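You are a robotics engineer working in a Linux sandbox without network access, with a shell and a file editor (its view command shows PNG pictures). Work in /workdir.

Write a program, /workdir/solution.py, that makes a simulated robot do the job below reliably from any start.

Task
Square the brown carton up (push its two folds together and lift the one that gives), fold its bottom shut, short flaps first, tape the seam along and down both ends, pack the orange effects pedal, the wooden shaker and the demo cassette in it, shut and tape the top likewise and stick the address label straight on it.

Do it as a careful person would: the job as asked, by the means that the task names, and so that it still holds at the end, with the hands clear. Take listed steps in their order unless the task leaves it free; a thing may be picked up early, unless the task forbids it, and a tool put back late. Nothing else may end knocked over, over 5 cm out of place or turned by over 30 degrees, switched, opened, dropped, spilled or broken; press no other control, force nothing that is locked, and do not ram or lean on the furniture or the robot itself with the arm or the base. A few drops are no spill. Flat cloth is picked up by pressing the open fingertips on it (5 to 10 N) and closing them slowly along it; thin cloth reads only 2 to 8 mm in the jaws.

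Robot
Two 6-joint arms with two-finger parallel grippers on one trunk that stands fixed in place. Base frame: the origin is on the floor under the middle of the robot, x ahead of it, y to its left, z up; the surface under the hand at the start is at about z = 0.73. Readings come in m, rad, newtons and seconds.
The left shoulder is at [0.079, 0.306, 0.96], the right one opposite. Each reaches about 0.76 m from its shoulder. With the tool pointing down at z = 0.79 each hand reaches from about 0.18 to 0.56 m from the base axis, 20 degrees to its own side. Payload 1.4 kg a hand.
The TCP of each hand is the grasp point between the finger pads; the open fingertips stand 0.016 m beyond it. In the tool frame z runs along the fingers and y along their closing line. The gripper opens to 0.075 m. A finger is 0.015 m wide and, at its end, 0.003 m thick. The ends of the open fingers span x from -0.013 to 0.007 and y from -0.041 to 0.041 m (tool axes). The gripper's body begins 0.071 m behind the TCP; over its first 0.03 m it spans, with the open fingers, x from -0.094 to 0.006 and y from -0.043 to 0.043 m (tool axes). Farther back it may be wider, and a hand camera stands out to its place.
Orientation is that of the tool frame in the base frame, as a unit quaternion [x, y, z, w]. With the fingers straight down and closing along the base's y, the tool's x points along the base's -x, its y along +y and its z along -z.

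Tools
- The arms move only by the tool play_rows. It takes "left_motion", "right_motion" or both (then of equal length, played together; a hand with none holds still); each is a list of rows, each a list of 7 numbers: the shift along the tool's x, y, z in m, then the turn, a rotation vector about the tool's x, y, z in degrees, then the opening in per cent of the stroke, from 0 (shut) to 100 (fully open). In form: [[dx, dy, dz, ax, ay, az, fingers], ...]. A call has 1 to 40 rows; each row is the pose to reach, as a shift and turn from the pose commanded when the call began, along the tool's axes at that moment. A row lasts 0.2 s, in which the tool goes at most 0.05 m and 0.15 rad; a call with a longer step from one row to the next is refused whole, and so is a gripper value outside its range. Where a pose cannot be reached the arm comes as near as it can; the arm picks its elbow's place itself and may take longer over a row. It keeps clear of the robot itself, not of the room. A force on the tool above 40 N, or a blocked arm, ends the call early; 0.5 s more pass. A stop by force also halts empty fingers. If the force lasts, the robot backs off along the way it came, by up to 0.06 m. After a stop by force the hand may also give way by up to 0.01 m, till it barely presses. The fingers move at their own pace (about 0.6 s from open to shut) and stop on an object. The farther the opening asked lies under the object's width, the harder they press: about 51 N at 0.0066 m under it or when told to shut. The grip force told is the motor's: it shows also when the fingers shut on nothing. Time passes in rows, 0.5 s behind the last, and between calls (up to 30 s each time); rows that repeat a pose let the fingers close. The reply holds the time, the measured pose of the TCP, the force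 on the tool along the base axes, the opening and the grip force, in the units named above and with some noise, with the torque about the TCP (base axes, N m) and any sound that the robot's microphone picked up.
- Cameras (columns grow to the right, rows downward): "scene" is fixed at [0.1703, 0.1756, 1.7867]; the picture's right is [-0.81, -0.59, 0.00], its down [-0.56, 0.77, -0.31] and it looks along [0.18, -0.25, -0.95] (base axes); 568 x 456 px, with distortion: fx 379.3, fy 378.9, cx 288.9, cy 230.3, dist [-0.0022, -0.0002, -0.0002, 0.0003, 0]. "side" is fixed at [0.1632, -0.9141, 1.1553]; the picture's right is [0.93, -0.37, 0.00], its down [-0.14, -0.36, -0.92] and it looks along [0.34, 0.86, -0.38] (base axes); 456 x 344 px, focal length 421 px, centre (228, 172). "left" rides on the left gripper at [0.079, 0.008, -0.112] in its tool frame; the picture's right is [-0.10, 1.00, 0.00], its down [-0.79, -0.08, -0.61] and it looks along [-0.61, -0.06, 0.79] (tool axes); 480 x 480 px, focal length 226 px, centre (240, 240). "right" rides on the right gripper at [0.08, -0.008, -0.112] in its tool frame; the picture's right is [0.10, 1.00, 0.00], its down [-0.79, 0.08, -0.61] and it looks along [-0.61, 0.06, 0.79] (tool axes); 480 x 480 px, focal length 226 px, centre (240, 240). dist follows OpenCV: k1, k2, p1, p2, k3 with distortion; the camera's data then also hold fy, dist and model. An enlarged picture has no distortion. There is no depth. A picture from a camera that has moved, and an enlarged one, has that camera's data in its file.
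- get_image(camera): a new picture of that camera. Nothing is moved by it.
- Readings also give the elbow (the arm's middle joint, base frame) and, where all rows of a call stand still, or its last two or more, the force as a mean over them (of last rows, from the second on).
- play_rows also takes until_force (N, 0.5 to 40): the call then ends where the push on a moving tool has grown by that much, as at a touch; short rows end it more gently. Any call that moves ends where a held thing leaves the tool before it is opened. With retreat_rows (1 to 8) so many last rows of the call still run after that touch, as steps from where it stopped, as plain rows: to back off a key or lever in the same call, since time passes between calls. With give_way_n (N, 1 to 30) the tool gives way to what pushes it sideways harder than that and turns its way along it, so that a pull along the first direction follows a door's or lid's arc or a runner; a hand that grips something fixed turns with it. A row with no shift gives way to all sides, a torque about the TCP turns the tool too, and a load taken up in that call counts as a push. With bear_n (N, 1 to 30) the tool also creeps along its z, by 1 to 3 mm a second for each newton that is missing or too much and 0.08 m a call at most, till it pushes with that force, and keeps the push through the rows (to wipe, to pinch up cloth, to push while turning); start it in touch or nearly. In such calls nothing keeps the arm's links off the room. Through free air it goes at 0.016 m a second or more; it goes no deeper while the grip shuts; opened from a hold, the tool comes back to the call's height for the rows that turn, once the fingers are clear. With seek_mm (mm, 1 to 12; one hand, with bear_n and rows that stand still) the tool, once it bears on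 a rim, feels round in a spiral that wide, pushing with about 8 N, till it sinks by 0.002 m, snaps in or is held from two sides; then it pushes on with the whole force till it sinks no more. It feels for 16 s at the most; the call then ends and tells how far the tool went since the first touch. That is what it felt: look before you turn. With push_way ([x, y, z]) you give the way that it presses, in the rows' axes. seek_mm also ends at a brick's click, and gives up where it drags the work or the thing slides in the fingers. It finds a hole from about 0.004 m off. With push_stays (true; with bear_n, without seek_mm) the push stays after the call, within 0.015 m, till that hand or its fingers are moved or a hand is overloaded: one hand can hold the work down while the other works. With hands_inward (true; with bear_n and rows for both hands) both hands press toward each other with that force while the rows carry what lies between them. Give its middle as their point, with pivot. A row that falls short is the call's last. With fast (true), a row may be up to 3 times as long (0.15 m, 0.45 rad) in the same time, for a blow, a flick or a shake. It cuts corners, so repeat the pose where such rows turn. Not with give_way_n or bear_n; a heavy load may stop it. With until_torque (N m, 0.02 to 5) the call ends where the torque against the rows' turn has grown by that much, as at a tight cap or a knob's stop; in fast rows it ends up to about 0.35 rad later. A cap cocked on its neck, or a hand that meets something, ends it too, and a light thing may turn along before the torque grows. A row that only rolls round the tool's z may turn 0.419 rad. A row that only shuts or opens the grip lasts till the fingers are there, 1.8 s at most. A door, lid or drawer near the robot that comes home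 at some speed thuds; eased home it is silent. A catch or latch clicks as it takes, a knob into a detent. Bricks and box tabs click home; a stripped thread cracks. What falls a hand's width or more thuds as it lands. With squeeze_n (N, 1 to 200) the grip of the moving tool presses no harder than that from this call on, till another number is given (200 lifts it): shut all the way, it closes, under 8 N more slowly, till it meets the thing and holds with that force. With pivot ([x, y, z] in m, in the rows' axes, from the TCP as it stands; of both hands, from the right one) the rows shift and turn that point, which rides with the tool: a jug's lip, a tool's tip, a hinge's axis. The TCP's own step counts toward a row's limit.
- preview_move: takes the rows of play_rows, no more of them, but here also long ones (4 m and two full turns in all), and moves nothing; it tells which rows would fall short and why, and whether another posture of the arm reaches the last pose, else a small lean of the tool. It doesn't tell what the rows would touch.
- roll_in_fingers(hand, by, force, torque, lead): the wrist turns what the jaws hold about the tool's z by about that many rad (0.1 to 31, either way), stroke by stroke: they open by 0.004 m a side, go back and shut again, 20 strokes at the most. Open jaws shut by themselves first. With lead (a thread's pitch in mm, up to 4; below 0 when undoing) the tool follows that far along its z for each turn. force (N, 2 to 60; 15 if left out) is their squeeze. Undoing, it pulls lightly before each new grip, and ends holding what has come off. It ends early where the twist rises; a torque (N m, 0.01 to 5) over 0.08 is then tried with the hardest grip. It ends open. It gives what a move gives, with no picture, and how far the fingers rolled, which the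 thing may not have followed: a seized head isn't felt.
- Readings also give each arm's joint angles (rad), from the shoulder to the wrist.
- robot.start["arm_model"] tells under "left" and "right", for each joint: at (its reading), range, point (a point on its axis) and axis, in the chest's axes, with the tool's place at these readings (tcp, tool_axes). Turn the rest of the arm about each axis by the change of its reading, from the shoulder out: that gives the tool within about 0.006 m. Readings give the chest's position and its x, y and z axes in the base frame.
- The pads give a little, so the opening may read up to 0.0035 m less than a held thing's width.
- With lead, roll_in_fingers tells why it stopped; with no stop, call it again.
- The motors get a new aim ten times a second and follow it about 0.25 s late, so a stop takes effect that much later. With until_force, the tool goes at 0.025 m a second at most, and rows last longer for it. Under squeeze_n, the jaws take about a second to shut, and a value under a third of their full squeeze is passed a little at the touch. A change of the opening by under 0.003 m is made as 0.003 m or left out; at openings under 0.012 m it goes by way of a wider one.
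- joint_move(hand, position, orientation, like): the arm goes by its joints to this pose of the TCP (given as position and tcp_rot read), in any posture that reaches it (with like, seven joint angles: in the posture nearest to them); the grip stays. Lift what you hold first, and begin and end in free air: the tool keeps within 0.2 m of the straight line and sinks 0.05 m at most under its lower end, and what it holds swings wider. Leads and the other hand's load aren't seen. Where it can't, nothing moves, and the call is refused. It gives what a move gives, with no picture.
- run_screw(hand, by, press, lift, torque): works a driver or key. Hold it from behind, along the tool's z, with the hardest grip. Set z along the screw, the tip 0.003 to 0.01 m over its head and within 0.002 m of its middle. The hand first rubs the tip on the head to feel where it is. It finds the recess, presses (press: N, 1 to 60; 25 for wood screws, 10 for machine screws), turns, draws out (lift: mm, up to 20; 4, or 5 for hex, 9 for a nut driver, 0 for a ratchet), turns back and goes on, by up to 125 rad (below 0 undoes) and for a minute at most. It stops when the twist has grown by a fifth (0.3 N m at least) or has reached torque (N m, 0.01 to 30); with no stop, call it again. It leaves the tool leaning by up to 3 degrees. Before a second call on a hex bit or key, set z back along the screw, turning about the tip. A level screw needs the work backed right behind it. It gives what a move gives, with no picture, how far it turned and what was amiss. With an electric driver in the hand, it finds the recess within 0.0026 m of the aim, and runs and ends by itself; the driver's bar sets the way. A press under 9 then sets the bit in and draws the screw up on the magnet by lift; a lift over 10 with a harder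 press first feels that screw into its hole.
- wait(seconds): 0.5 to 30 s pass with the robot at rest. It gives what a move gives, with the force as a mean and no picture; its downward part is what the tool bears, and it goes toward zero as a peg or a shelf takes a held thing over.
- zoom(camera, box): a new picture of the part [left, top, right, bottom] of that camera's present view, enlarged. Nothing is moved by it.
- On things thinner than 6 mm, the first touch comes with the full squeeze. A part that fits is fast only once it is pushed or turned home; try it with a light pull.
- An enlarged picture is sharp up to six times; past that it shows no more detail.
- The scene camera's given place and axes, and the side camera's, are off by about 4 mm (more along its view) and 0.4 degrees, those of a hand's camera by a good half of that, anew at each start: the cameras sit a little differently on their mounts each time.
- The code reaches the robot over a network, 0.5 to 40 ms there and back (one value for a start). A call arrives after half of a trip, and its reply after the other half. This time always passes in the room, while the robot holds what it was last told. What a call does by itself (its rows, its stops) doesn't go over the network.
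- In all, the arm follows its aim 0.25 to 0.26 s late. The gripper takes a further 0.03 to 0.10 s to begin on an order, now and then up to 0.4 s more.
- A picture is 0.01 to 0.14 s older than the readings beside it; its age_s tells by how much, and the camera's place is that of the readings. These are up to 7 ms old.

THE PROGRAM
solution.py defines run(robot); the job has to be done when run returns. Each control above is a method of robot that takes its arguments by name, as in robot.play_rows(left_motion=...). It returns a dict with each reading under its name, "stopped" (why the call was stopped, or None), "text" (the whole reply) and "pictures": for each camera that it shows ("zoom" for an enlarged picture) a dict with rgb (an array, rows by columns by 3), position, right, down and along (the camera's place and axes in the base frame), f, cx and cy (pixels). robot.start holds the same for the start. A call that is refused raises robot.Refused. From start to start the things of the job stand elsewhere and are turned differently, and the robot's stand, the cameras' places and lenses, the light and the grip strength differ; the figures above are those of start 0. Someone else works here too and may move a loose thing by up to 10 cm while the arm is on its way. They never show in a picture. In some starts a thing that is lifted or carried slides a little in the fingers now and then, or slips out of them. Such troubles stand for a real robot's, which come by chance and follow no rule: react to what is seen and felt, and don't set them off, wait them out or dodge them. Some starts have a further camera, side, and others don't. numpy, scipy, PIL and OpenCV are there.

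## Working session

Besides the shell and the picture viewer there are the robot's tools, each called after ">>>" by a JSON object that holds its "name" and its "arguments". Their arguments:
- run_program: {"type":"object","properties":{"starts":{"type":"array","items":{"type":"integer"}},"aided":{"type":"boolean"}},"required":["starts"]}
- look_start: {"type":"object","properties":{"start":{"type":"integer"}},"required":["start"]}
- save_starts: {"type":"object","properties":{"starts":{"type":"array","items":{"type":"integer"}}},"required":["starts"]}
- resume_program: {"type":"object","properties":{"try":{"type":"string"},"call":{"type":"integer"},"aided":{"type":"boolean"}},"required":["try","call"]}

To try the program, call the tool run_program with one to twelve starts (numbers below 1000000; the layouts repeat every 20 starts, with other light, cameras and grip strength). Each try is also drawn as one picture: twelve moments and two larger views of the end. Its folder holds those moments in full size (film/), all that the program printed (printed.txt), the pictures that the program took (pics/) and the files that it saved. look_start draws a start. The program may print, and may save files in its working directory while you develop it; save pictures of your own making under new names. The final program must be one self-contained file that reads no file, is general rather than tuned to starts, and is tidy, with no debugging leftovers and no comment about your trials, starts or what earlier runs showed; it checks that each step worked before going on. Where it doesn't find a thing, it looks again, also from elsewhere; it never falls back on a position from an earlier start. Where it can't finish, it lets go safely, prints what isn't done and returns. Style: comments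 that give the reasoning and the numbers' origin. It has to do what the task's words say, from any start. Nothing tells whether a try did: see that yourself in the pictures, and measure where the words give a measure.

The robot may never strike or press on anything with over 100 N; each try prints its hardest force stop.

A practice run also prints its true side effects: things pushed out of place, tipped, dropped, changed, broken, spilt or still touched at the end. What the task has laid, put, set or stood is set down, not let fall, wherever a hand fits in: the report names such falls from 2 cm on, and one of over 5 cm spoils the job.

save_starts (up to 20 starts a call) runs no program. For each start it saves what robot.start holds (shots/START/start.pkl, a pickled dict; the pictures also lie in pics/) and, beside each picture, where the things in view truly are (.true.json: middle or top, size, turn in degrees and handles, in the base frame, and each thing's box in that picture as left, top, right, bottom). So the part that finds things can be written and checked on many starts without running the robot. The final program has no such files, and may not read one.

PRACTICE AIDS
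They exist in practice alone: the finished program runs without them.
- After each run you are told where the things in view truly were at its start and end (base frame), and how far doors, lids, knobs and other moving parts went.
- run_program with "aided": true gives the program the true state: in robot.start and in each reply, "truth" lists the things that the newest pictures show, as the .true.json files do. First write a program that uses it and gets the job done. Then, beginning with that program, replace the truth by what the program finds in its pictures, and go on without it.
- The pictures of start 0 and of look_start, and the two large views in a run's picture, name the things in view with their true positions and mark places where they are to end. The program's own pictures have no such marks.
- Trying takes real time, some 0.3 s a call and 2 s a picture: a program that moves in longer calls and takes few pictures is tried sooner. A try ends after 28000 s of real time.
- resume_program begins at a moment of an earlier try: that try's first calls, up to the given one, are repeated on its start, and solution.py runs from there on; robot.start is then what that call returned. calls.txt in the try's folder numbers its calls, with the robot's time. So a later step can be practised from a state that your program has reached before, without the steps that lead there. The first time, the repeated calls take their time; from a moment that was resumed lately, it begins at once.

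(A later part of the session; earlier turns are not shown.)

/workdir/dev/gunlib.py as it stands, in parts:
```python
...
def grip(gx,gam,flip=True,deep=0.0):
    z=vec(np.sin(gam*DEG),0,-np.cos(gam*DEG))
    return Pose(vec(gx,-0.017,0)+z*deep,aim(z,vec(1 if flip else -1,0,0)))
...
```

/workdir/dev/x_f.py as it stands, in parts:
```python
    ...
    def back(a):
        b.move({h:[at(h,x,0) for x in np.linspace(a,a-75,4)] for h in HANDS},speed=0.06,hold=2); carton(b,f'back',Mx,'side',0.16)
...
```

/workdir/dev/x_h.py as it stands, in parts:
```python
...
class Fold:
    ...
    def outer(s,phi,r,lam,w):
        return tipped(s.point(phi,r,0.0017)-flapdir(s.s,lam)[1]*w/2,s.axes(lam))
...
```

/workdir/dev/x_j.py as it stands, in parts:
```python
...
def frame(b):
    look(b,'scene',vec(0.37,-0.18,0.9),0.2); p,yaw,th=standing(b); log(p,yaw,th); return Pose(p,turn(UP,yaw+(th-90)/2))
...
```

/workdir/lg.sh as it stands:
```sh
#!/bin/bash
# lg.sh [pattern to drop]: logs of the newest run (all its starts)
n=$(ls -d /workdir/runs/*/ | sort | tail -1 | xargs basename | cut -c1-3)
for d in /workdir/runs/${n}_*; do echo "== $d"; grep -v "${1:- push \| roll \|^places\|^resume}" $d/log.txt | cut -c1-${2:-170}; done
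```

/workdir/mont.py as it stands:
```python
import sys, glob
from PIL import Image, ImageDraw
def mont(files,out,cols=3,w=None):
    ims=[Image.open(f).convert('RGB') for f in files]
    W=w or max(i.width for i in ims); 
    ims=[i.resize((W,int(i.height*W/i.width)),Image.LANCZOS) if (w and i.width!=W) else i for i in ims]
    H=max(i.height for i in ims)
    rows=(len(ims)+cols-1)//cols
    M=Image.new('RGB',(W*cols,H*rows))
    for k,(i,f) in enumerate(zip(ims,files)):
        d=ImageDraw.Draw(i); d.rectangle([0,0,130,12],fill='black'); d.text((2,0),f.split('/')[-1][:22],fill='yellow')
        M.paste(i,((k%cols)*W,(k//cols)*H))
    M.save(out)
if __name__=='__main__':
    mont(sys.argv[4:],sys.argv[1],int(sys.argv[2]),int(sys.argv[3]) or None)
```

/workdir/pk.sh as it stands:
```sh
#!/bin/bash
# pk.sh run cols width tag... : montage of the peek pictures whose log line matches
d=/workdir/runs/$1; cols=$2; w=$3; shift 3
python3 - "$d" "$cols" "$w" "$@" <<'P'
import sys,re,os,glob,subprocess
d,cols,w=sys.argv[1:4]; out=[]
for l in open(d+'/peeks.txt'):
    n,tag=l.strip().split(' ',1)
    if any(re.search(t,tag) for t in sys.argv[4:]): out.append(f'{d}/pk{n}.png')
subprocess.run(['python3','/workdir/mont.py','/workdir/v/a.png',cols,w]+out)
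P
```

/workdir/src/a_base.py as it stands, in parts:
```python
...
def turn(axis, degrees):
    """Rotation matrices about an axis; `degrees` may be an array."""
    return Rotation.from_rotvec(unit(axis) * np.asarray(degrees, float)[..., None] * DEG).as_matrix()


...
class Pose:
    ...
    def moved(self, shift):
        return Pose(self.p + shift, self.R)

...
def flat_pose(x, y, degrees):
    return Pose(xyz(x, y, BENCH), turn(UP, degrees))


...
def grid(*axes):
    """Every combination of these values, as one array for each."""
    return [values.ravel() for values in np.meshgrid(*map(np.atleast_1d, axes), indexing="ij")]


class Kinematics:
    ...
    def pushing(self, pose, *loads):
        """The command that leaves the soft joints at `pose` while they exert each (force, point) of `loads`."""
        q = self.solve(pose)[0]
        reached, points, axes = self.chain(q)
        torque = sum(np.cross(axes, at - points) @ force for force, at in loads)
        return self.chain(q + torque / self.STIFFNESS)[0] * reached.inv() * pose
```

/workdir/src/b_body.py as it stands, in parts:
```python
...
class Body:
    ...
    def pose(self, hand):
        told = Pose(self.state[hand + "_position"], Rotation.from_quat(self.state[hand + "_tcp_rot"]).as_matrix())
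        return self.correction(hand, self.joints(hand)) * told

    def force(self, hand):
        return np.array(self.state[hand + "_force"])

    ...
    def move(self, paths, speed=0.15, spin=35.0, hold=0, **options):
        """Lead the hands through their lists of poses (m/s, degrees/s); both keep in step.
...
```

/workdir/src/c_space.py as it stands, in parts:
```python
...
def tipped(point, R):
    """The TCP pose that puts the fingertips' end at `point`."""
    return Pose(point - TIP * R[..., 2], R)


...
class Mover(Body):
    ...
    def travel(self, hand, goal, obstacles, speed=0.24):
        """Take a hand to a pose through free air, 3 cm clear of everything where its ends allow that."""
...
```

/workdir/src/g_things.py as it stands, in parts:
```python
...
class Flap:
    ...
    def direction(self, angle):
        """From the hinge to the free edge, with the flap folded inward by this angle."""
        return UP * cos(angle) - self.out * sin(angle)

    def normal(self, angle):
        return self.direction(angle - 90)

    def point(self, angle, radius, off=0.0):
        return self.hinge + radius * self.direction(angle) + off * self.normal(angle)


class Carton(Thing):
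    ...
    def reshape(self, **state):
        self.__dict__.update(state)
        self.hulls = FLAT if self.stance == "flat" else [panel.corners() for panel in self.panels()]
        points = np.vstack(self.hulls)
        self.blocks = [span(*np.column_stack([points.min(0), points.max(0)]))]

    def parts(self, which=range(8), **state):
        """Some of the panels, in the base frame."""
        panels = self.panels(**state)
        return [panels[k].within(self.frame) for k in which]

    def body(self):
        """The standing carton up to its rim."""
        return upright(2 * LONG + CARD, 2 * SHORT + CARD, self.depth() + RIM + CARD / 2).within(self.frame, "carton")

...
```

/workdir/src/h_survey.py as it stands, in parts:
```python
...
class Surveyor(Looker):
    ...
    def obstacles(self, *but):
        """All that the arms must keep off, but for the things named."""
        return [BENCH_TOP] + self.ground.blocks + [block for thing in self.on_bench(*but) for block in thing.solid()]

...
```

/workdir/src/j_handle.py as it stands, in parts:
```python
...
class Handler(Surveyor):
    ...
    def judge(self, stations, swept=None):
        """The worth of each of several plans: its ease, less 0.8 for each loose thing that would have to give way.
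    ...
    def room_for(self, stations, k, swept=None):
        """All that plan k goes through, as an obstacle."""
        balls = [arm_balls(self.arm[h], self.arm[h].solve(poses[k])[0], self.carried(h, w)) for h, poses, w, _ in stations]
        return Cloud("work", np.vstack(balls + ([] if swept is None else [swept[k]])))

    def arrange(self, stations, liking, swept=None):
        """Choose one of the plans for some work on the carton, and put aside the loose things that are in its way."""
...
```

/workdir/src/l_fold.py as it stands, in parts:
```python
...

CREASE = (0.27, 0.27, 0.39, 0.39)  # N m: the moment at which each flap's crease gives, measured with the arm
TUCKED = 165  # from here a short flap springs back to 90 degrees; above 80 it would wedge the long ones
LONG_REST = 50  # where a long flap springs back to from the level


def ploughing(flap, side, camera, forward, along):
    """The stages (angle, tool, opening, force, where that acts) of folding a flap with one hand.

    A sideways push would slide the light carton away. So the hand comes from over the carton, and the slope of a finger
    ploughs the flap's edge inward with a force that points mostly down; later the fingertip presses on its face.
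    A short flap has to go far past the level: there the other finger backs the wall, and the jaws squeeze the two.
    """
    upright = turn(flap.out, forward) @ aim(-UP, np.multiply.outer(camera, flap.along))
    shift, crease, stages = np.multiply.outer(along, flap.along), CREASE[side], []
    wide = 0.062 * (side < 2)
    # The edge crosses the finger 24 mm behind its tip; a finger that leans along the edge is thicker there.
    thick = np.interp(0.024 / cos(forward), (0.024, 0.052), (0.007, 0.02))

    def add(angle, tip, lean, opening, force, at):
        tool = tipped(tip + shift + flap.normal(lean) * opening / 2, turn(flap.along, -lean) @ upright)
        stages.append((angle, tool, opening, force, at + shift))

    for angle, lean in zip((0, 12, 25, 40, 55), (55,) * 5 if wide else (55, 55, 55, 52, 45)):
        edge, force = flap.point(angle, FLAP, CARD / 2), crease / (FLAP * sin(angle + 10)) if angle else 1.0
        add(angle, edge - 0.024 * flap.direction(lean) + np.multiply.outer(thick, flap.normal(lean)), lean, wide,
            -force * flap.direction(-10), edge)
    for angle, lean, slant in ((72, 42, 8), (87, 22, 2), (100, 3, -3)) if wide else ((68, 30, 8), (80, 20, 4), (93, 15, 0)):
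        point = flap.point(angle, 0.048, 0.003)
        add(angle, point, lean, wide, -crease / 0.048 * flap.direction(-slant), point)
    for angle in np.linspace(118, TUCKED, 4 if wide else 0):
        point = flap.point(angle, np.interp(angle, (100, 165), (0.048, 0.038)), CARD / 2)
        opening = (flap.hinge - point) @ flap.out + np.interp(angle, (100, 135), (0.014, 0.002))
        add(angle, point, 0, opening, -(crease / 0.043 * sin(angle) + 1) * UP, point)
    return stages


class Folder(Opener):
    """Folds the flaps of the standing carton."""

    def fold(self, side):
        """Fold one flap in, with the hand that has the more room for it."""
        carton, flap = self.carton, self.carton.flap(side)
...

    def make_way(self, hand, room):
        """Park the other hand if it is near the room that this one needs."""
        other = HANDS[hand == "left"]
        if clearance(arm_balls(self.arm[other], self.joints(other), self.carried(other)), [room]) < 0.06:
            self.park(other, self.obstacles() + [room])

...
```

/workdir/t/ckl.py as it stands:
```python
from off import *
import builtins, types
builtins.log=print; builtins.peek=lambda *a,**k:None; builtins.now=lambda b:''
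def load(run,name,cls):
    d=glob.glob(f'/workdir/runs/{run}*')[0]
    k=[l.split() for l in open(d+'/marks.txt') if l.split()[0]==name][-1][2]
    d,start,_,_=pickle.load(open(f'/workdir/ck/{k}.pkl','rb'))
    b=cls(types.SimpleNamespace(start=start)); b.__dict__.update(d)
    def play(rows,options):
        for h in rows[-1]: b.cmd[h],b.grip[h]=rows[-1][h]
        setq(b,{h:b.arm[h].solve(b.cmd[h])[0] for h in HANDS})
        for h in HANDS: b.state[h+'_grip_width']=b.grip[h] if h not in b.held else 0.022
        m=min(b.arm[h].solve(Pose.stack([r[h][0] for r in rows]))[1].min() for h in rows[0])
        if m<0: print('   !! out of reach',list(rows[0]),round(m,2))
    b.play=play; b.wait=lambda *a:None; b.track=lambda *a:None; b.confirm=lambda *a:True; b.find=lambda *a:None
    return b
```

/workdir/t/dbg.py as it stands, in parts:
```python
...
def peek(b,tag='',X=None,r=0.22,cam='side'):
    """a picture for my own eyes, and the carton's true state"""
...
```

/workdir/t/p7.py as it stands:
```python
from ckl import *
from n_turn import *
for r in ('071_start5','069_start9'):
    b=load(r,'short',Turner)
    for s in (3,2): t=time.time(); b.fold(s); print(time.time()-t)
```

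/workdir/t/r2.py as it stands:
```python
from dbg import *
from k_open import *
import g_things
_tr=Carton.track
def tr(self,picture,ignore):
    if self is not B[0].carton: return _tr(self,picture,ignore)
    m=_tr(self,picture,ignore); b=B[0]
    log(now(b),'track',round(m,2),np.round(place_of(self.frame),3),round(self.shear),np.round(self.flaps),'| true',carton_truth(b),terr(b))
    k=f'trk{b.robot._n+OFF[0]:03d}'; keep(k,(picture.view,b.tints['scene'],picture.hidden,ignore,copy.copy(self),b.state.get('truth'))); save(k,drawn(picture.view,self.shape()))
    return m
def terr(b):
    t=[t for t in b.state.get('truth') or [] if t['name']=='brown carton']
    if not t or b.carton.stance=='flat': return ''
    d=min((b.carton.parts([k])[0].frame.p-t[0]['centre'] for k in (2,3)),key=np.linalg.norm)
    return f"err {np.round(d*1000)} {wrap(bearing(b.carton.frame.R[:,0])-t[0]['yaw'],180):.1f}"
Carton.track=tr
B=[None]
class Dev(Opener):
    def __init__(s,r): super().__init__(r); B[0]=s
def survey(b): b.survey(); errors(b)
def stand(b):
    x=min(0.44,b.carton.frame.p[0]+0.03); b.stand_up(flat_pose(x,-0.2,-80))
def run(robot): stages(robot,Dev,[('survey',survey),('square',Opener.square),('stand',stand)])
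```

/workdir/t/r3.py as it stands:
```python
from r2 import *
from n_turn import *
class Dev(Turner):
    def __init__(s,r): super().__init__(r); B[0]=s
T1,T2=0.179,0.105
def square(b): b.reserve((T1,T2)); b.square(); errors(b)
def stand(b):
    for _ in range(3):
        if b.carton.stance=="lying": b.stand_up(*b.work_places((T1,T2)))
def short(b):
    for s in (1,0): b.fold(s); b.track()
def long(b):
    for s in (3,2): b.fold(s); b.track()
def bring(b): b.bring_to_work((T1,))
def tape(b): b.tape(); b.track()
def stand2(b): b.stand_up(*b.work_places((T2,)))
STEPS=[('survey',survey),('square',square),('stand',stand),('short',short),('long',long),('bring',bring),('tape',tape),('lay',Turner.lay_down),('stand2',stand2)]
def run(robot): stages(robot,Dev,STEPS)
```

```bash
cd /workdir; ./lg.sh
```

```text
== /workdir/runs/072_start5
arrange 150 0.43 1.14 [1.0, 0.86, 0.43, 0.91, 0.93, 0.93]
fold 3 right [np.int64(1), np.int64(20), np.float64(1.3877787807814457e-17)]
[167 t=253] peek fold 0 [ 2. -0.  2.] [0.4 0.4 1.7] th=87 lbf=93 rbf=86 [0.367, -0.194, 0.857] -73 90
[169 t=256] peek fold 12 [ 3.  3. -4.] [ 1.2  1.4 13.8] th=88 bbf=5 lbf=87 rbf=87 [0.366, -0.195, 0.856] -73 90
[171 t=257] peek fold 25 [3. 6. 2.] [-0.6  3.2  8.9] th=88 bbf=12 lbf=87 rbf=87 btf=-3 [0.362, -0.196, 0.856] -73 90
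[173 t=258] peek fold 40 [ 3. 13. 13.] [-0.8  3.4  7.9] th=88 bbf=14 lbf=87 rbf=87 btf=-3 [0.354, -0.199, 0.856] -73 90
[175 t=259] peek fold 55 [ 3. 19. 25.] [-0.6  2.4  9.1] th=88 bbf=19 lbf=87 rbf=87 btf=-3 [0.354, -0.199, 0.856] -73 90
[177 t=261] peek fold 68 [ 3. -2. -5.] [-0.6  0.9  6.9] th=88 bbf=66 lbf=87 rbf=89 ftf=2 [0.359, -0.198, 0.856] -73 90
[179 t=262] peek fold 80 [ 3. -1. -3.] [ 0.3 -0.6  6. ] th=88 bbf=78 lbf=88 rbf=89 ftf=2 [0.359, -0.198, 0.856] -73 90
[181 t=264] peek fold 93 [ 3.  0. -1.] [-0.3 -0.6  7. ] th=88 bbf=90 lbf=90 rbf=90 ftf=2 [0.359, -0.198, 0.856] -73 90
[187 t=271] track 0.95 [  0.431  -0.177 -73.086] 92 [90. 90.  0. 50.] | true th=88 bbf=47 lbf=87 rbf=88 ftf=2 [0.357, -0.198, 0.856] -74 90 err [ 1. -4.  1.] 0.9
arrange 84 0.26 1.01 [1.0, 1.0, 0.6, 0.26, 0.27, 0.27]
fold 2 left [np.int64(-1), np.int64(60), np.float64(-0.06)]
[191 t=278] peek fold 0 [-1. -2. -5.] [1.  0.6 0. ] th=88 bbf=47 lbf=87 rbf=88 ftf=2 [0.357, -0.198, 0.856] -74 90
[193 t=281] peek fold 12 [ -3.   2. -13.] [-0.8 -1.1 14.7] th=88 bbf=47 fbf=13 lbf=87 rbf=88 btf=2 [0.36, -0.197, 0.856] -74 90
[195 t=282] peek fold 25 [-4. -7. -7.] [-0.5 -3.   9. ] th=89 bbf=47 fbf=16 lbf=87 rbf=88 btf=6 ftf=-3 [0.364, -0.196, 0.856] -74 90
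[197 t=284] peek fold 40 [-3. -6. -2.] [-0.7 -2.3  6.9] th=89 bbf=47 fbf=29 lbf=87 rbf=88 btf=6 ftf=-3 [0.365, -0.197, 0.856] -74 90
[199 t=285] peek fold 55 [-4. -4. -6.] [-0.4 -1.4  5.4] th=89 bbf=47 fbf=48 lbf=87 rbf=87 btf=5 ftf=-2 [0.364, -0.198, 0.856] -74 90
[201 t=286] peek fold 68 [-5. -9. -4.] [-1.8 -2.   9.1] th=89 bbf=47 fbf=60 lbf=88 rbf=87 btf=5 ftf=-2 [0.364, -0.198, 0.856] -74 90
[203 t=288] peek fold 80 [ -3. -16.   3.] [-2.3 -3.4 10. ] th=89 bbf=47 fbf=60 lbf=88 rbf=87 btf=5 ftf=-2 [0.365, -0.198, 0.856] -74 90
[205 t=289] peek fold 93 [  1. -21.  11.] [-1.5 -2.3 11.8] th=90 bbf=47 fbf=59 lbf=88 rbf=87 btf=6 ftf=-4 [0.366, -0.197, 0.856] -74 90
[211 t=298] track 0.95 [  0.465  -0.178 -80.831] 90 [90. 90. 50. 50.] | true th=90 bbf=47 fbf=31 lbf=87 rbf=86 [0.391, -0.19, 0.856] -81 90 err [-2.  1.  1.] 0.2
MARK long call 212 t=299 real 45
```

```bash
cd /workdir; ./pk.sh 072_start5 4 400 'fold (0|25|55|68|93)'; cat runs/072_start5/peeks.txt | head -3
```

```text
167 fold 0 [ 2. -0.  2.] [0.4 0.4 1.7]
169 fold 12 [ 3.  3. -4.] [ 1.2  1.4 13.8]
171 fold 25 [3. 6. 2.] [-0.6  3.2  8.9]
```

View /workdir/v/a.png

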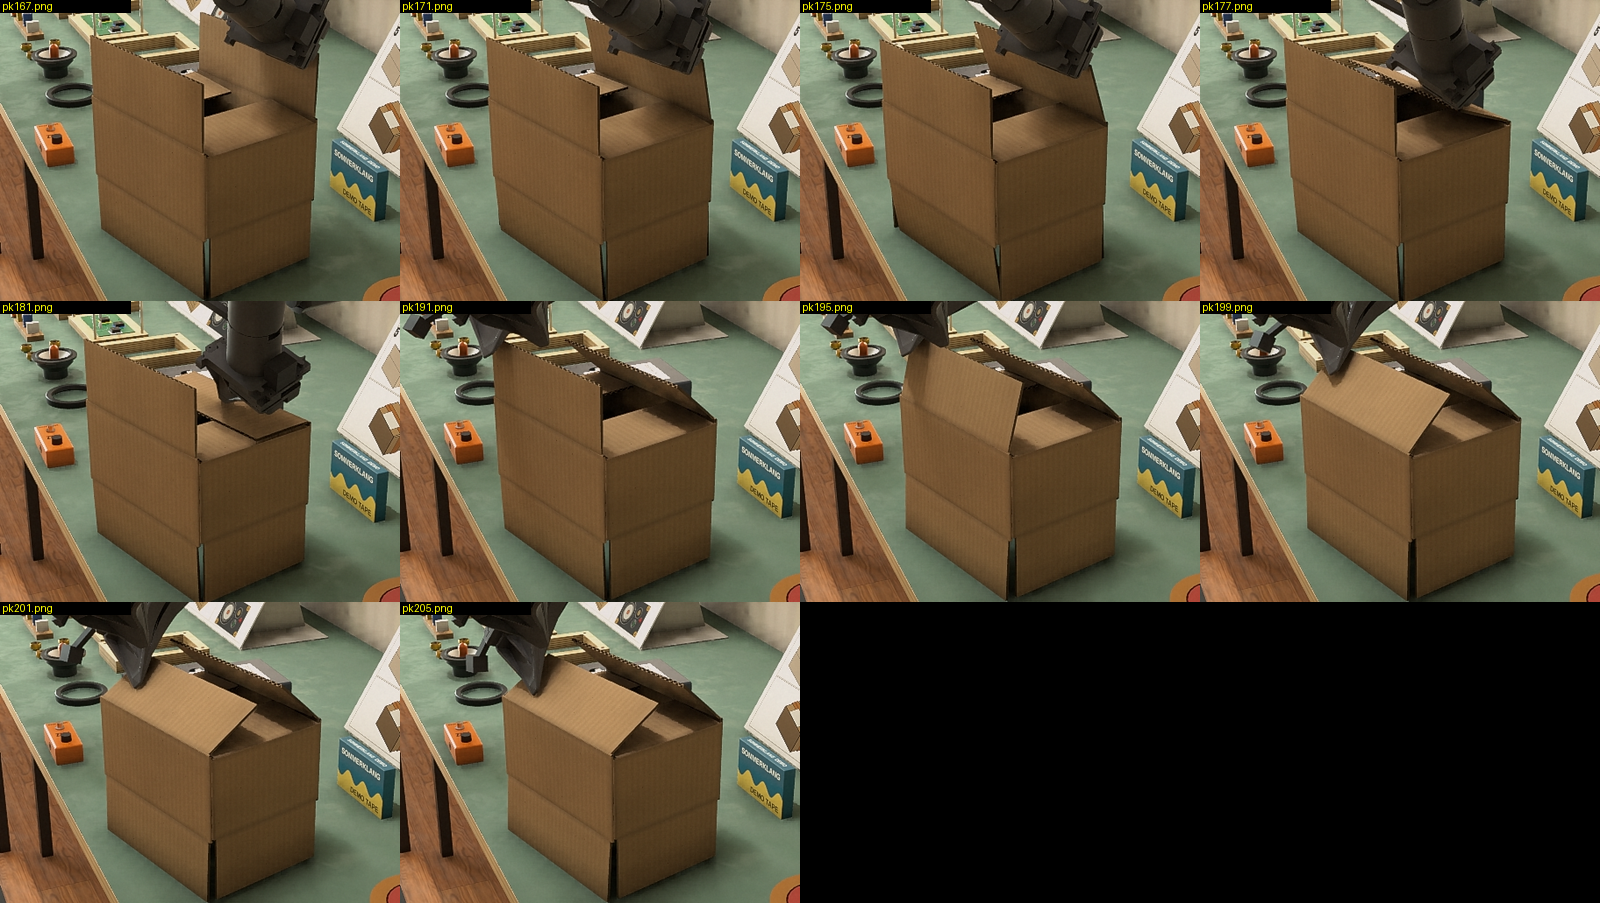

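```bash
cd /workdir; python3 - <<'P'
s=open('src/l_fold.py').read()
a=s.index('CREASE = '); b=s.index('    def make_way(')
new='''TUCKED = 165  # from here a short flap springs back to 90 degrees; above 80 it would wedge the long ones
LONG_REST = 50  # where a long flap springs back to from the level
# The stages of a fold: the flap's angle, the tool's lean, how far from the hinge the fingertip is, and the push in N.
# The creases give at 0.27 and 0.39 N m, as measured with the arm; the pushes are a little above what that takes.
SHORT_FOLD = ((0, 55, 0.051, 1), (12, 55, 0.051, 10), (25, 55, 0.051, 7), (40, 55, 0.051, 5), (55, 55, 0.051, 4.5),
              (72, 42, 0.048, 5.5), (87, 22, 0.048, 5.5), (100, 3, 0.048, 5.5))
LONG_FOLD = ((0, 55, 0.051, 1), (12, 55, 0.051, 16), (25, 55, 0.051, 14), (40, 52, 0.053, 11), (55, 45, 0.057, 9),
             (68, 28, 0.06, 8), (80, 12, 0.06, 8), (91, 0, 0.06, 9))


def ploughing(flap, side, camera, forward, along):
    """The stages (angle, tool, opening, downward push, where that acts) of folding a flap with one hand.

    A sideways push would slide the light carton away. So the hand comes from over the carton, and the slope of a finger
    ploughs the flap's edge inward with a force that points mostly down; later the fingertip presses on its face.
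    A short flap has to go far past the level: there the other finger backs the wall, and the jaws squeeze the two.
    """
    upright = turn(flap.out, forward) @ aim(-UP, np.multiply.outer(camera, flap.along))
    shift, wide, stages = np.multiply.outer(along, flap.along), 0.062 * (side < 2), []

    def add(angle, tip, lean, opening, push, at):
        tool = tipped(tip + shift + flap.normal(lean) * opening / 2, turn(flap.along, -lean) @ upright)
        stages.append((angle, tool, opening, push, at + shift))

    for angle, lean, radius, push in SHORT_FOLD if wide else LONG_FOLD:
        if angle < 60:
            # A finger that leans along the edge is crossed by it farther back, where it is thicker.
            thick = np.interp((FLAP - radius) / cos(forward), (0.012, 0.024, 0.052), (0.005, 0.007, 0.02))
            at = flap.point(angle, FLAP, CARD / 2)
            tip = at - (FLAP - radius) * flap.direction(lean) + np.multiply.outer(thick, flap.normal(lean))
        else:
            tip = at = flap.point(angle, radius, 0.003)
        add(angle, tip, lean, wide, push, at)
    for angle in np.linspace(118, TUCKED, 4 if wide else 0):
        at = flap.point(angle, np.interp(angle, (100, 165), (0.048, 0.038)), CARD / 2)
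        opening = (flap.hinge - at) @ flap.out + np.interp(angle, (100, 135), (0.014, 0.002))
        add(angle, at, 0, opening, 1 + 6.3 * sin(angle), at)
    return stages


class Folder(Opener):
    """Folds the flaps of the standing carton."""

    def fold(self, side):
        """Fold one flap in, with the hand that has the more room for it."""
        carton, flap = self.carton, self.carton.flap(side)
        if side < 2:
            styles = grid((-1, 1), np.arange(-30, 31, 10), (-0.04, -0.025, -0.01, 0.01, 0.025, 0.04))
            others = carton.parts([k for k in range(4, 8) if k != 4 + side])
        else:
            styles = grid((-1, 1), np.arange(-60, 61, 10), np.arange(-0.06, 0.061, 0.02))
            others = carton.parts([9 - side]) + [carton.body()]
        stages = ploughing(flap, side, *styles)
        liking = -2 * np.abs(styles[2]) - np.abs(styles[1]) / 200
        stations = {h: [(h, stages[i][1], stages[i][2], others) for i in (0, 3, 4, 5, 7, -1)] for h in HANDS}
        hand = max(HANDS, key=lambda h: (self.judge(stations[h])[0] + liking).max())
        k = self.arrange(stations[hand], liking)
        log("fold", side, hand, [float(s[k]) for s in styles])  #D
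        stages = ploughing(flap, side, *(values[k] for values in styles))
        self.make_way(hand, self.room_for(stations[hand], k))
        self.move({hand: [stages[0][2]]}, squeeze_n=200)
        self.travel(hand, stages[0][1].moved(0.04 * UP + 0.01 * flap.out), self.obstacles())
        for angle, tool, self.grip[hand], push, at in stages:
            # The carton slides under a push that is over 0.3 of the load. A finger that lags, at 6 mm a newton,
            # adds to the push; so it is made to catch up by a greater load.
            inward = push * np.interp(angle, (12, 25, 55, 68, 90), (0.16, 0.11, 0.11, 0.16, 0))
            for _ in range(3 if 0 < angle < 95 else 1):
                self.move({hand: self.arm[hand].pushing(tool, (-inward * flap.out - push * UP, at))},
                          speed=0.06, spin=25, hold=1 + 2 * (angle == TUCKED))
                behind, high = (self.pose(hand).p - tool.p) @ np.column_stack([flap.out, UP])
                if side > 1 or angle in (55, TUCKED): peek(self, f"fold {angle} {push} {np.round(1000 * (self.pose(hand).p - tool.p) @ carton.frame.R)} {self.force(hand) @ carton.frame.R // 0.1 / 10}")  #D
                if max(behind, high) < 0.006:
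                    break
                push += 3
        for _, tool, self.grip[hand], _, _ in stages[10:6:-1] if side < 2 else stages[6:4:-1]:
            self.move({hand: tool}, speed=0.06)
        rise = 0.1 * UP if side < 2 else flap.point(45, 0.055, 0.03) - flap.point(68, 0.06)
        self.move({hand: self.cmd[hand].moved(rise)}, speed=0.08)
        carton.flaps[side] = 90 if side < 2 else LONG_REST
        carton.reshape()

'''
s=s[:a]+new+s[b:]
open('src/l_fold.py','w').write(s)
P
cd t; timeout 200 python3 p7.py
```

```text
arrange 158 0.47 1.17 [1.0, 1.0, 0.47, 0.73, 0.47, 0.47]
fold 3 right [1.0, 30.0, 0.020000000000000018]
1.079329013824463
arrange 77 0.27 1.02 [1.0, 1.0, 0.42, 0.27, 0.58, 0.58]
fold 2 left [-1.0, 50.0, -0.06]
1.1623656749725342
arrange 157 0.49 1.19 [1.0, 1.0, 0.49, 0.74, 0.62, 0.62]
fold 3 right [1.0, 30.0, 1.3877787807814457e-17]
1.0931575298309326
arrange 84 0.24 0.97 [1.0, 1.0, 0.47, 0.24, 0.49, 0.49]
fold 2 left [-1.0, 60.0, -0.06]
1.1245331764221191
```

>>> {"name": "resume_program", "arguments": {"try": "071_start5", "call": 163, "aided": true}}

```text
start 5: the program ran to its end; ended at 318 s after 71 calls; force stops 0; side effects: none; picture: runs/073_start5/film.png
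truly, at the start (base frame, m): brown carton middle [0.475, -0.085, 0.732], turned -90.0 degrees; orange effects pedal middle [0.336, 0.144, 0.749], turned 178.0 degrees; brown carton inside top [0.43, -0.085, 0.808], turned -90.0 degrees; wooden shaker middle [0.465, 0.149, 0.748], turned -112.0 degrees; demo cassette middle [0.665, -0.16, 0.765], turned -88.0 degrees; address label middle [0.6, 0.155, 0.805], turned -90.0 degrees; woofer middle [0.415, 0.465, 0.759], turned -90.0 degrees; brass thumb nut middle [0.395, 0.563, 0.737], turned -90.0 degrees; brown carton front bottom flap middle [0.386, -0.085, 0.732], turned to 0.0 degrees (shut 90.0, open 0.0); brown carton left bottom flap middle [0.39, -0.055, 0.738], turned to 0.0 degrees (shut 90.0, open 0.0); brown carton back bottom flap middle [0.386, -0.235, 0.741], turned to 0.0 degrees (shut 90.0, open 0.0); woofer ring middle [0.415, 0.345, 0.735], turned -90.0 degrees; brown carton right bottom flap middle [0.39, -0.265, 0.734], turned to -0.0 degrees (shut 90.0, open 0.0); brown carton left wall middle [0.475, -0.055, 0.738], turned to 2.0 degrees (shut 90.0, open 0.0); brown carton back wall middle [0.475, -0.235, 0.741], turned to 178.0 degrees (shut 90.0, open 0.0); brown carton right wall middle [0.475, -0.265, 0.734], turned to 2.0 degrees (shut 90.0, open 0.0)
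truly, at the end (base frame, m): brown carton middle [0.366, -0.191, 0.856], turned -76.0 degrees; orange effects pedal middle [0.336, 0.144, 0.749], turned 178.0 degrees; brown carton inside top [0.441, -0.173, 0.901], turned -76.0 degrees; wooden shaker middle [0.465, 0.149, 0.748], turned -112.0 degrees; demo cassette middle [0.665, -0.16, 0.765], turned -88.0 degrees; address label middle [0.6, 0.155, 0.805], turned -90.0 degrees; brown carton front bottom flap middle [0.396, -0.184, 0.93], turned to 53.0 degrees (shut 90.0, open 0.0); brown carton right bottom flap middle [0.458, -0.241, 0.905], turned to 87.9 degrees (shut 90.0, open 0.0); brown carton right wall middle [0.467, -0.278, 0.856], turned to 88.8 degrees (shut 90.0, open 0.0); brown carton back bottom flap middle [0.488, -0.165, 0.932], turned to 50.0 degrees (shut 90.0, open 0.0); brown carton left bottom flap middle [0.424, -0.108, 0.905], turned to 88.1 degrees (shut 90.0, open 0.0); brown carton front top flap middle [0.366, -0.192, 0.768], turned to -1.2 degrees (shut 90.0, open 0.0); brown carton left wall middle [0.416, -0.071, 0.856], turned to 88.8 degrees (shut 90.0, open 0.0); brown carton back wall middle [0.516, -0.158, 0.856], turned to 91.2 degrees (shut 90.0, open 0.0); brown carton right top flap middle [0.467, -0.279, 0.772], turned to 0.0 degrees (shut 90.0, open 0.0); woofer ring middle [0.415, 0.345, 0.735], turned -90.0 degrees
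truly, parts that move: brown carton front bottom flap turns from 90 (shut) to 0 (open) degrees: 0 at the start, 0 to 90.3 on the way, 53 at the end; brown carton left bottom flap turns from 90 (shut) to 0 (open) degrees: 0 at the start, 0 to 92.6 on the way, 88.1 at the end; brown carton back bottom flap turns from 90 (shut) to 0 (open) degrees: 0 at the start, -1.4 to 90.3 on the way, 50 at the end; brown carton right bottom flap turns from 90 (shut) to 0 (open) degrees: -0 at the start, -0 to 90 on the way, 87.9 at the end; brown carton left wall turns from 90 (shut) to 0 (open) degrees: 2 at the start, 2 to 88.8 on the way, 88.8 at the end; brown carton back wall turns from 90 (shut) to 0 (open) degrees: 178 at the start, 91.2 to 178 on the way, 91.2 at the end; brown carton right wall turns from 90 (shut) to 0 (open) degrees: 2 at the start, 2 to 88.8 on the way, 88.8 at the end; brown carton front top flap turns from 90 (shut) to 0 (open) degrees: 1.1 at the start, -2.6 to 7.4 on the way, -1.2 at the end
```

```bash
cd /workdir; ./lg.sh
```

```text
== /workdir/runs/073_start5
arrange 158 0.47 1.17 [1.0, 1.0, 0.47, 0.73, 0.47, 0.47]
fold 3 right [1.0, 30.0, 0.020000000000000018]
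[167 t=252] peek fold 0 1 [ 2.  6. 13.] [-0.3  0.6  3.5] th=87 lbf=93 rbf=86 [0.369, -0.195, 0.86] -73 91
[169 t=255] peek fold 12 16 [ 9.  9. -4.] [-0.7  0.6 16.6] th=88 bbf=2 lbf=87 rbf=86 [0.366, -0.201, 0.859] -72 90
[171 t=256] peek fold 12 19 [ 8.  8. -6.] [-1.9  0.6 18.8] th=88 bbf=2 lbf=87 rbf=86 [0.366, -0.201, 0.859] -72 90
[172 t=258]   !! stopped in row 3 (right hand): the arm was blocked (hand on something outside); the commanded pose is now the 
[173 t=258] peek fold 12 22 [ 3. 11.  2.] [-0.5 -0.4  0.2] th=87 lbf=87 rbf=86 [0.364, -0.202, 0.856] -71 90
[175 t=261] peek fold 25 14 [10.  9. -1.] [-1.1  0.6 15.9] th=88 bbf=14 lbf=87 rbf=86 [0.364, -0.204, 0.858] -71 90
[177 t=262] peek fold 25 17 [10.  8. -4.] [-1.8  0.6 17.7] th=88 bbf=14 lbf=87 rbf=86 [0.364, -0.204, 0.858] -71 90
[179 t=263] peek fold 25 20 [10.  7. -7.] [-2.5 -1.1 20.6] th=88 bbf=14 lbf=87 rbf=86 [0.364, -0.204, 0.858] -71 90
[181 t=265] peek fold 40 11 [  6. -16. -38.] [1.3 0.9 4.4] th=88 bbf=78 lbf=88 rbf=89 btf=2 ftf=2 [0.371, -0.194, 0.856] -74 90
[183 t=266] peek fold 55 9 [  5.  -9. -25.] [0.1 1.7 4.4] th=88 bbf=80 lbf=89 rbf=89 ftf=4 [0.361, -0.196, 0.856] -74 90
[185 t=268] peek fold 68 8 [  5. -10. -18.] [-0.3  2.   5. ] th=87 bbf=83 lbf=89 rbf=90 btf=-2 ftf=4 [0.349, -0.199, 0.856] -74 90
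[187 t=269] peek fold 80 8 [  5.  -7. -12.] [-0.7 -0.3  6.4] th=87 bbf=90 lbf=90 rbf=90 btf=-2 ftf=4 [0.349, -0.199, 0.856] -74 90
[189 t=270] peek fold 91 9 [ 5. -3. -2.] [1.1 0.4 9.8] th=87 bbf=90 lbf=90 rbf=90 ftf=3 [0.351, -0.199, 0.856] -74 90
[194 t=277] track 0.98 [  0.424  -0.177 -73.729] 89 [90. 90.  0. 50.] | true th=88 bbf=50 lbf=87 rbf=88 [0.35, -0.198, 0.856] -74 90 err [-0.  1.  1.] 0.3
arrange 71 0.21 0.83 [1.0, 0.41, 0.21, 0.25, 0.51, 0.51]
fold 2 left [-1.0, 40.0, -0.039999999999999994]
[198 t=286] peek fold 0 1 [-1. -2. -1.] [0.4 1.5 1.7] th=88 bbf=50 lbf=87 rbf=88 [0.35, -0.198, 0.856] -74 90
[200 t=289] peek fold 12 16 [-1.  4. -8.] [-0.1 -2.2 16.3] th=88 bbf=50 fbf=13 lbf=87 rbf=89 [0.353, -0.197, 0.856] -73 90
[202 t=290] peek fold 25 14 [ -1.   9. -18.] [ 1.7  1.6 10. ] th=88 bbf=50 fbf=43 lbf=88 rbf=88 ftf=7 [0.343, -0.2, 0.856] -73 90
[204 t=292] peek fold 40 11 [ -9.  -2. -36.] [-2.1 -4.   5.5] th=89 bbf=58 fbf=66 lbf=89 rbf=88 btf=4 [0.337, -0.194, 0.856] -75 90
[206 t=293] peek fold 55 9 [ -9. -10. -20.] [ 0.5 -1.5  6.2] th=89 bbf=53 fbf=64 lbf=89 rbf=88 btf=5 [0.348, -0.191, 0.856] -75 90
[208 t=294] peek fold 55 12 [ -8.  -9. -21.] [ 0.8 -0.7  8.8] th=89 bbf=53 fbf=65 lbf=89 rbf=88 btf=5 [0.348, -0.191, 0.856] -75 90
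[210 t=295] peek fold 55 15 [ -9.  -8. -25.] [-1.  -2.4 11.3] th=89 bbf=54 fbf=69 lbf=89 rbf=88 btf=4 [0.348, -0.191, 0.856] -75 90
[212 t=297] peek fold 68 8 [ -9. -11. -16.] [ 0.9 -0.7  6.4] th=88 bbf=50 fbf=80 lbf=89 rbf=89 btf=5 ftf=-2 [0.356, -0.188, 0.856] -75 90
[214 t=298] peek fold 68 11 [-10.  -9. -23.] [ 0.5 -2.1  8.5] th=88 bbf=50 fbf=90 lbf=90 rbf=90 btf=5 ftf=-2 [0.356, -0.188, 0.856] -75 90
[216 t=299] peek fold 68 14 [-10.  -9. -24.] [ 0.4 -2.  11.1] th=88 bbf=50 fbf=90 lbf=90 rbf=90 btf=5 ftf=-2 [0.356, -0.188, 0.856] -75 90
[218 t=301] peek fold 80 8 [-10. -14. -11.] [-3.7 -3.4  7.3] th=88 bbf=50 fbf=90 lbf=90 rbf=90 btf=5 ftf=-2 [0.356, -0.188, 0.856] -75 90
[220 t=302] peek fold 80 11 [-10. -14. -12.] [ 0.5 -1.4 10.4] th=88 bbf=50 fbf=90 lbf=90 rbf=90 btf=5 ftf=-2 [0.356, -0.188, 0.856] -75 90
[222 t=303] peek fold 80 14 [-11. -14. -13.] [-0.8 -1.2 14.3] th=88 bbf=50 fbf=90 lbf=90 rbf=90 btf=5 ftf=-2 [0.356, -0.188, 0.856] -75 90
[224 t=305] peek fold 91 9 [-10. -17.  -1.] [-2.6 -1.2 14.2] th=88 bbf=50 fbf=90 lbf=90 rbf=90 btf=5 ftf=-2 [0.357, -0.188, 0.856] -75 90
[226 t=306] peek fold 91 12 [-11. -17.  -2.] [-2.9 -3.3 15.2] th=88 bbf=50 fbf=90 lbf=90 rbf=90 btf=5 ftf=-3 [0.357, -0.188, 0.856] -75 90
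[228 t=307] peek fold 91 15 [-11. -17.  -2.] [-2.2 -2.9 19.3] th=88 bbf=50 fbf=90 lbf=90 rbf=90 btf=5 ftf=-3 [0.357, -0.188, 0.856] -75 90
[233 t=317] track 0.98 [  0.44   -0.174 -76.373] 86 [90. 90. 50. 50.] | true th=89 bbf=50 fbf=53 lbf=88 rbf=88 [0.366, -0.191, 0.856] -76 90 err [-2.  4.  1.] -0.4
MARK long call 234 t=318 real 63
```

```bash
cd /workdir; python3 - <<'P'
s=open('src/l_fold.py').read()
s=s.replace('''LONG_FOLD = ((0, 55, 0.051, 1), (12, 55, 0.051, 16), (25, 55, 0.051, 14), (40, 52, 0.053, 11), (55, 45, 0.057, 9),
             (68, 28, 0.06, 8), (80, 12, 0.06, 8), (91, 0, 0.06, 9))
''','''LONG_FOLD = ((0, 55, 0.053, 1), (12, 55, 0.053, 15), (25, 55, 0.053, 11), (40, 52, 0.055, 8), (55, 45, 0.057, 7),
             (68, 28, 0.06, 7), (80, 12, 0.06, 7), (91, 0, 0.06, 9))


def stretch(camera, forward):
    """A finger is a wedge of 42 degrees. Leaning along a flap's edge, it is crossed by that so many times farther back."""
    return np.maximum(cos(42) / cos(np.minimum(42 + camera * forward, 85)), 1 / cos(forward))
''')
s=s.replace('''        tool = tipped(tip + shift + flap.normal(lean) * opening / 2, turn(flap.along, -lean) @ upright)
''','''        tool = tipped(tip + shift + flap.normal(lean) * opening / 2, turn(flap.along, -lean) @ upright)
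''')
s=s.replace('''            # A finger that leans along the edge is crossed by it farther back, where it is thicker.
            thick = np.interp((FLAP - radius) / cos(forward), (0.012, 0.024, 0.052), (0.005, 0.007, 0.02))
            at = flap.point(angle, FLAP, CARD / 2)
            tip = at - (FLAP - radius) * flap.direction(lean) + np.multiply.outer(thick, flap.normal(lean))
''','''            # Farther back the finger thickens fast, which adds to its slope.
            thick = np.interp((FLAP - radius) * stretch(camera, forward), (0.012, 0.024, 0.052), (0.005, 0.007, 0.02))
            at, lean = flap.point(angle, FLAP, CARD / 2), lean - np.interp(thick, (0.007, 0.012), (0, 8))
            tip = at - (FLAP - radius) * flap.direction(lean) + thick[..., None] * flap.normal(lean)
''')
s=s.replace('''        stages = ploughing(flap, side, *styles)
        liking = -2 * np.abs(styles[2]) - np.abs(styles[1]) / 200
''','''        styles = np.array(styles)[:, stretch(*styles[:2]) < 1.57]
        stages = ploughing(flap, side, *styles)
        liking = -2 * np.abs(styles[2]) - 0.5 * stretch(*styles[:2])
''')
s=s.replace('''(0.16, 0.11, 0.11, 0.16, 0))''','''(0.17, 0.14, 0.11, 0.16, 0))''')
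s=s.replace('''                if max(behind, high) < 0.006:
                    break
                push += 3
''','''                if high + min(behind, 0.01) < 0.005 or push > 17:
                    break
                push += 2.5
''')
open('src/l_fold.py','w').write(s)
s=open('src/g_things.py').read()
s=s.replace('''        return UP * cos(angle) - self.out * sin(angle)
''','''        return np.multiply.outer(cos(angle), UP) - np.multiply.outer(sin(angle), self.out)
''')
open('src/g_things.py','w').write(s)
P
cd t; timeout 200 python3 p7.py
```

```text
arrange 52 0.56 1.25 [1.0, 1.0, 0.56, 0.72, 1.0, 1.0]
fold 3 left [1.0, -50.0, 1.3877787807814457e-17]
0.7009491920471191
arrange 35 0.22 0.9 [1.0, 0.66, 0.22, 0.27, 0.51, 0.51]
fold 2 left [-1.0, 40.0, -0.06]
0.7075119018554688
arrange 46 0.57 1.26 [0.95, 0.86, 0.57, 0.73, 0.77, 0.77]
fold 3 right [-1.0, 50.0, 0.020000000000000018]
0.6829073429107666
arrange 42 -1.09 -4.34 [0.79, -1.05, -1.09, -0.87, 0.47, 0.47]Traceback (most recent call last):
  File "/workdir/t/p7.py", line 5, in <module>
    for s in (3,2): t=time.time(); b.fold(s); print(time.time()-t)
                                   ~~~~~~^^^
  File "/workdir/src/l_fold.py", line 65, in fold
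    k = self.arrange(stations[hand], liking)
  File "/workdir/src/j_handle.py", line 113, in arrange
    raise Failed("there is no room for the hands")
a_base.Failed: there is no room for the hands
```

```bash
cd /workdir; python3 - <<'P'
s=open('src/l_fold.py').read()
a=s.index('    def fold(self'); b=s.index('        k = self.arrange(stations[hand], liking)')
s=s[:a]+'''    def plan_fold(self, side, flaps):
        """With the flaps at these angles: the best worth, the hand that has it, its styles, stations and likings."""
        carton = self.carton
        if side < 2:
            styles = grid((-1, 1), np.arange(-30, 31, 10), (-0.04, -0.025, -0.01, 0.01, 0.025, 0.04))
            others = carton.parts([k for k in range(4, 8) if k != 4 + side], flaps=flaps)
        else:
            styles = grid((-1, 1), np.arange(-60, 61, 10), np.arange(-0.08, 0.081, 0.02))
            others = carton.parts([9 - side], flaps=flaps) + [carton.body()]
        styles = np.array(styles)[:, stretch(*styles[:2]) < 2.1]
        stages = ploughing(carton.flap(side), side, *styles)
        liking = -2 * np.abs(styles[2]) - 0.5 * stretch(*styles[:2])
        stations = {h: [(h, stages[i][1], stages[i][2], others) for i in (0, 3, 4, 5, 7, -1)] for h in HANDS}
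        worth, hand = max(((self.judge(stations[h])[0] + liking).max(), h) for h in HANDS)
        return worth, hand, styles, stations[hand], liking

    def fold(self, side):
        """Fold one flap in, with the hand that has the more room for it."""
        carton, flap = self.carton, self.carton.flap(side)
        _, hand, styles, stations, liking = self.plan_fold(side, carton.flaps)
'''+s[b:]
s=s.replace("stations[hand], liking)\n        log","stations, liking)\n        log").replace("self.room_for(stations[hand], k)","self.room_for(stations, k)")
s=s.replace('''            thick = np.interp((FLAP - radius) * stretch(camera, forward), (0.012, 0.024, 0.052), (0.005, 0.007, 0.02))
''','''            back = np.minimum((FLAP - radius) * stretch(camera, forward), 0.035)
            thick, overlap = np.interp(back, (0.012, 0.024, 0.052), (0.005, 0.007, 0.02)), back / stretch(camera, forward)
''').replace("at - (FLAP - radius) * flap.direction(lean)","at - overlap[..., None] * flap.direction(lean)")
open('src/l_fold.py','w').write(s)
P
cat > t/p7.py <<'E'
from ckl import *
from n_turn import *
b=load('071_start5','short',Turner); c=b.carton
for top,sealed in ((0.179,False),(0.105,True)):
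  for pl in ((0.36,-0.26,-78),(0.38,-0.22,-70),(0.42,-0.2,-64),(0.44,-0.12,-58),(0.44,-0.18,-72),(0.40,-0.14,-76),(0.40,-0.2,-88)):
    c.frame=flat_pose(*pl); c.reshape(stance='standing',sealed=sealed,flaps=np.array([90,90,0,0.]),shear=90); row=[]
    for side,other in ((3,0),(2,50),(2,0),(3,50)):
        w,h,S,stn,l=b.plan_fold(side,(90,90,other,other)); W,E=b.judge(stn); k=(W+l).argmax()
        row.append('%d: %5.2f %s(%2d %3d %3d) |'%(side,E[k],h[0],S[0][k],S[1][k],1000*S[2][k]))
    print(top,pl,*row,flush=True)
E
cd t; timeout 300 python3 p7.py
```

```text
0.179 (0.36, -0.26, -78) 3:  0.82 l( 1 -50  80) | 2:  0.46 l(-1  40 -80) | 2:  0.83 l(-1  50 -80) | 3:  0.52 r( 1 -10   0) |
0.179 (0.38, -0.22, -70) 3:  0.82 l( 1 -50  80) | 2:  0.46 l(-1  40 -80) | 2:  0.83 l(-1  50 -80) | 3:  0.52 r( 1 -10   0) |
0.179 (0.42, -0.2, -64) 3:  0.82 l( 1 -50  80) | 2:  0.46 l(-1  40 -80) | 2:  0.83 l(-1  50 -80) | 3:  0.52 r( 1 -10   0) |
0.179 (0.44, -0.12, -58) 3:  0.82 l( 1 -50  80) | 2:  0.34 l(-1  30 -19) | 2:  0.83 l(-1  50 -80) | 3:  0.46 r( 1 -20   0) |
0.179 (0.44, -0.18, -72) 3:  0.82 l( 1 -50  80) | 2:  0.46 l(-1  40 -80) | 2:  0.83 l(-1  50 -80) | 3:  0.52 r( 1 -10   0) |
0.179 (0.4, -0.14, -76) 3:  0.82 l( 1 -50  80) | 2:  0.46 l(-1  40 -80) | 2:  0.83 l(-1  50 -80) | 3:  0.52 r( 1 -10   0) |
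0.179 (0.4, -0.2, -88) 3:  0.82 l( 1 -50  80) | 2:  0.46 l(-1  50 -80) | 2:  0.83 l(-1  50 -80) | 3:  0.52 r( 1 -10   0) |
0.105 (0.36, -0.26, -78) 3:  0.82 l( 1 -50  80) | 2:  0.46 l(-1  40 -80) | 2:  0.83 l(-1  50 -80) | 3:  0.52 r( 1 -10   0) |
0.105 (0.38, -0.22, -70) 3:  0.82 l( 1 -50  80) | 2:  0.34 l(-1  30 -60) | 2:  0.83 l(-1  50 -80) | 3:  0.52 r( 1 -10   0) |
0.105 (0.42, -0.2, -64) 3:  0.82 l( 1 -50  80) | 2:  0.34 l(-1  30 -60) | 2:  0.83 l(-1  50 -80) | 3:  0.52 r( 1 -10   0) |
0.105 (0.44, -0.12, -58) 3:  0.82 l( 1 -50  80) | 2:  0.46 l(-1  20 -60) | 2:  0.83 l(-1  50 -80) | 3:  0.52 r( 1 -10   0) |
0.105 (0.44, -0.18, -72) 3:  0.82 l( 1 -50  80) | 2:  0.46 l(-1  40 -80) | 2:  0.83 l(-1  50 -80) | 3:  0.52 r( 1 -10   0) |
0.105 (0.4, -0.14, -76) 3:  0.82 l( 1 -50  80) | 2:  0.34 l(-1  30 -60) | 2:  0.83 l(-1  50 -80) | 3:  0.52 r( 1 -10   0) |
0.105 (0.4, -0.2, -88) 3:  0.82 l( 1 -50  80) | 2:  0.46 l(-1  50 -80) | 2:  0.83 l(-1  50 -80) | 3:  0.52 r( 1 -10   0) |
```

```bash
cd /workdir; sed -i 's/liking = -2 \* np.abs(styles\[2\]) - 0.5/liking = -3 * np.abs(styles[2]) - 0.5/' src/l_fold.py; sed -i 's/for s in (3,2): b.fold/for s in (2,3): b.fold/' t/r3.py; cat > t/r4.py <<'E'
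from r3 import *
def run(robot): stages(robot,Dev,STEPS[:6])
E
```

```text
(no output)
```

>>> {"name": "resume_program", "arguments": {"try": "071_start5", "call": 163, "aided": true}}

```text
start 5: the program ran to its end; ended at 371 s after 82 calls; force stops 0; side effects: none; picture: runs/074_start5/film.png
truly, at the start (base frame, m): brown carton middle [0.475, -0.085, 0.732], turned -90.0 degrees; orange effects pedal middle [0.336, 0.144, 0.749], turned 178.0 degrees; brown carton inside top [0.43, -0.085, 0.808], turned -90.0 degrees; wooden shaker middle [0.465, 0.149, 0.748], turned -112.0 degrees; demo cassette middle [0.665, -0.16, 0.765], turned -88.0 degrees; address label middle [0.6, 0.155, 0.805], turned -90.0 degrees; woofer middle [0.415, 0.465, 0.759], turned -90.0 degrees; brass thumb nut middle [0.395, 0.563, 0.737], turned -90.0 degrees; brown carton front bottom flap middle [0.386, -0.085, 0.732], turned to 0.0 degrees (shut 90.0, open 0.0); brown carton left bottom flap middle [0.39, -0.055, 0.738], turned to 0.0 degrees (shut 90.0, open 0.0); brown carton back bottom flap middle [0.386, -0.235, 0.741], turned to 0.0 degrees (shut 90.0, open 0.0); woofer ring middle [0.415, 0.345, 0.735], turned -90.0 degrees; brown carton right bottom flap middle [0.39, -0.265, 0.734], turned to -0.0 degrees (shut 90.0, open 0.0); brown carton left wall middle [0.475, -0.055, 0.738], turned to 2.0 degrees (shut 90.0, open 0.0); brown carton back wall middle [0.475, -0.235, 0.741], turned to 178.0 degrees (shut 90.0, open 0.0); brown carton right wall middle [0.475, -0.265, 0.734], turned to 2.0 degrees (shut 90.0, open 0.0)
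truly, at the end (base frame, m): brown carton middle [0.284, -0.188, 0.852], turned -83.0 degrees; orange effects pedal middle [0.336, 0.144, 0.749], turned 178.0 degrees; brown carton inside top [0.359, -0.179, 0.899], turned -83.0 degrees; wooden shaker middle [0.465, 0.149, 0.748], turned -112.0 degrees; demo cassette middle [0.665, -0.16, 0.765], turned -88.0 degrees; address label middle [0.6, 0.155, 0.805], turned -90.0 degrees; brown carton right wall middle [0.374, -0.287, 0.855], turned to 88.2 degrees (shut 90.0, open 0.0); brown carton right bottom flap middle [0.369, -0.249, 0.904], turned to 86.2 degrees (shut 90.0, open 0.0); brown carton front bottom flap middle [0.311, -0.185, 0.929], turned to 48.9 degrees (shut 90.0, open 0.0); woofer ring middle [0.415, 0.345, 0.735], turned -90.0 degrees; brown carton right top flap middle [0.377, -0.287, 0.77], turned to 0.5 degrees (shut 90.0, open 0.0); woofer middle [0.415, 0.465, 0.759], turned -90.0 degrees; brown carton back bottom flap middle [0.436, -0.174, 0.946], turned to -1.5 degrees (shut 90.0, open 0.0); red tape gun middle [0.524, -0.471, 0.759], turned 10.0 degrees; brown carton back wall middle [0.437, -0.174, 0.857], turned to 91.8 degrees (shut 90.0, open 0.0); brown carton left bottom flap middle [0.35, -0.113, 0.902], turned to 88.3 degrees (shut 90.0, open 0.0)
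truly, parts that move: brown carton front bottom flap turns from 90 (shut) to 0 (open) degrees: 0 at the start, 0 to 90.3 on the way, 48.9 at the end; brown carton left bottom flap turns from 90 (shut) to 0 (open) degrees: 0 at the start, 0 to 92.6 on the way, 88.3 at the end; brown carton back bottom flap turns from 90 (shut) to 0 (open) degrees: 0 at the start, -1.5 to 2.4 on the way, -1.5 at the end; brown carton right bottom flap turns from 90 (shut) to 0 (open) degrees: -0 at the start, -0 to 90 on the way, 86.2 at the end; brown carton left wall turns from 90 (shut) to 0 (open) degrees: 2 at the start, 2 to 89.2 on the way, 88.2 at the end; brown carton back wall turns from 90 (shut) to 0 (open) degrees: 178 at the start, 90.8 to 178 on the way, 91.8 at the end; brown carton right wall turns from 90 (shut) to 0 (open) degrees: 2 at the start, 2 to 89.2 on the way, 88.2 at the end; brown carton front top flap turns from 90 (shut) to 0 (open) degrees: 1.1 at the start, -2.9 to 1.3 on the way, -2.1 at the end
```

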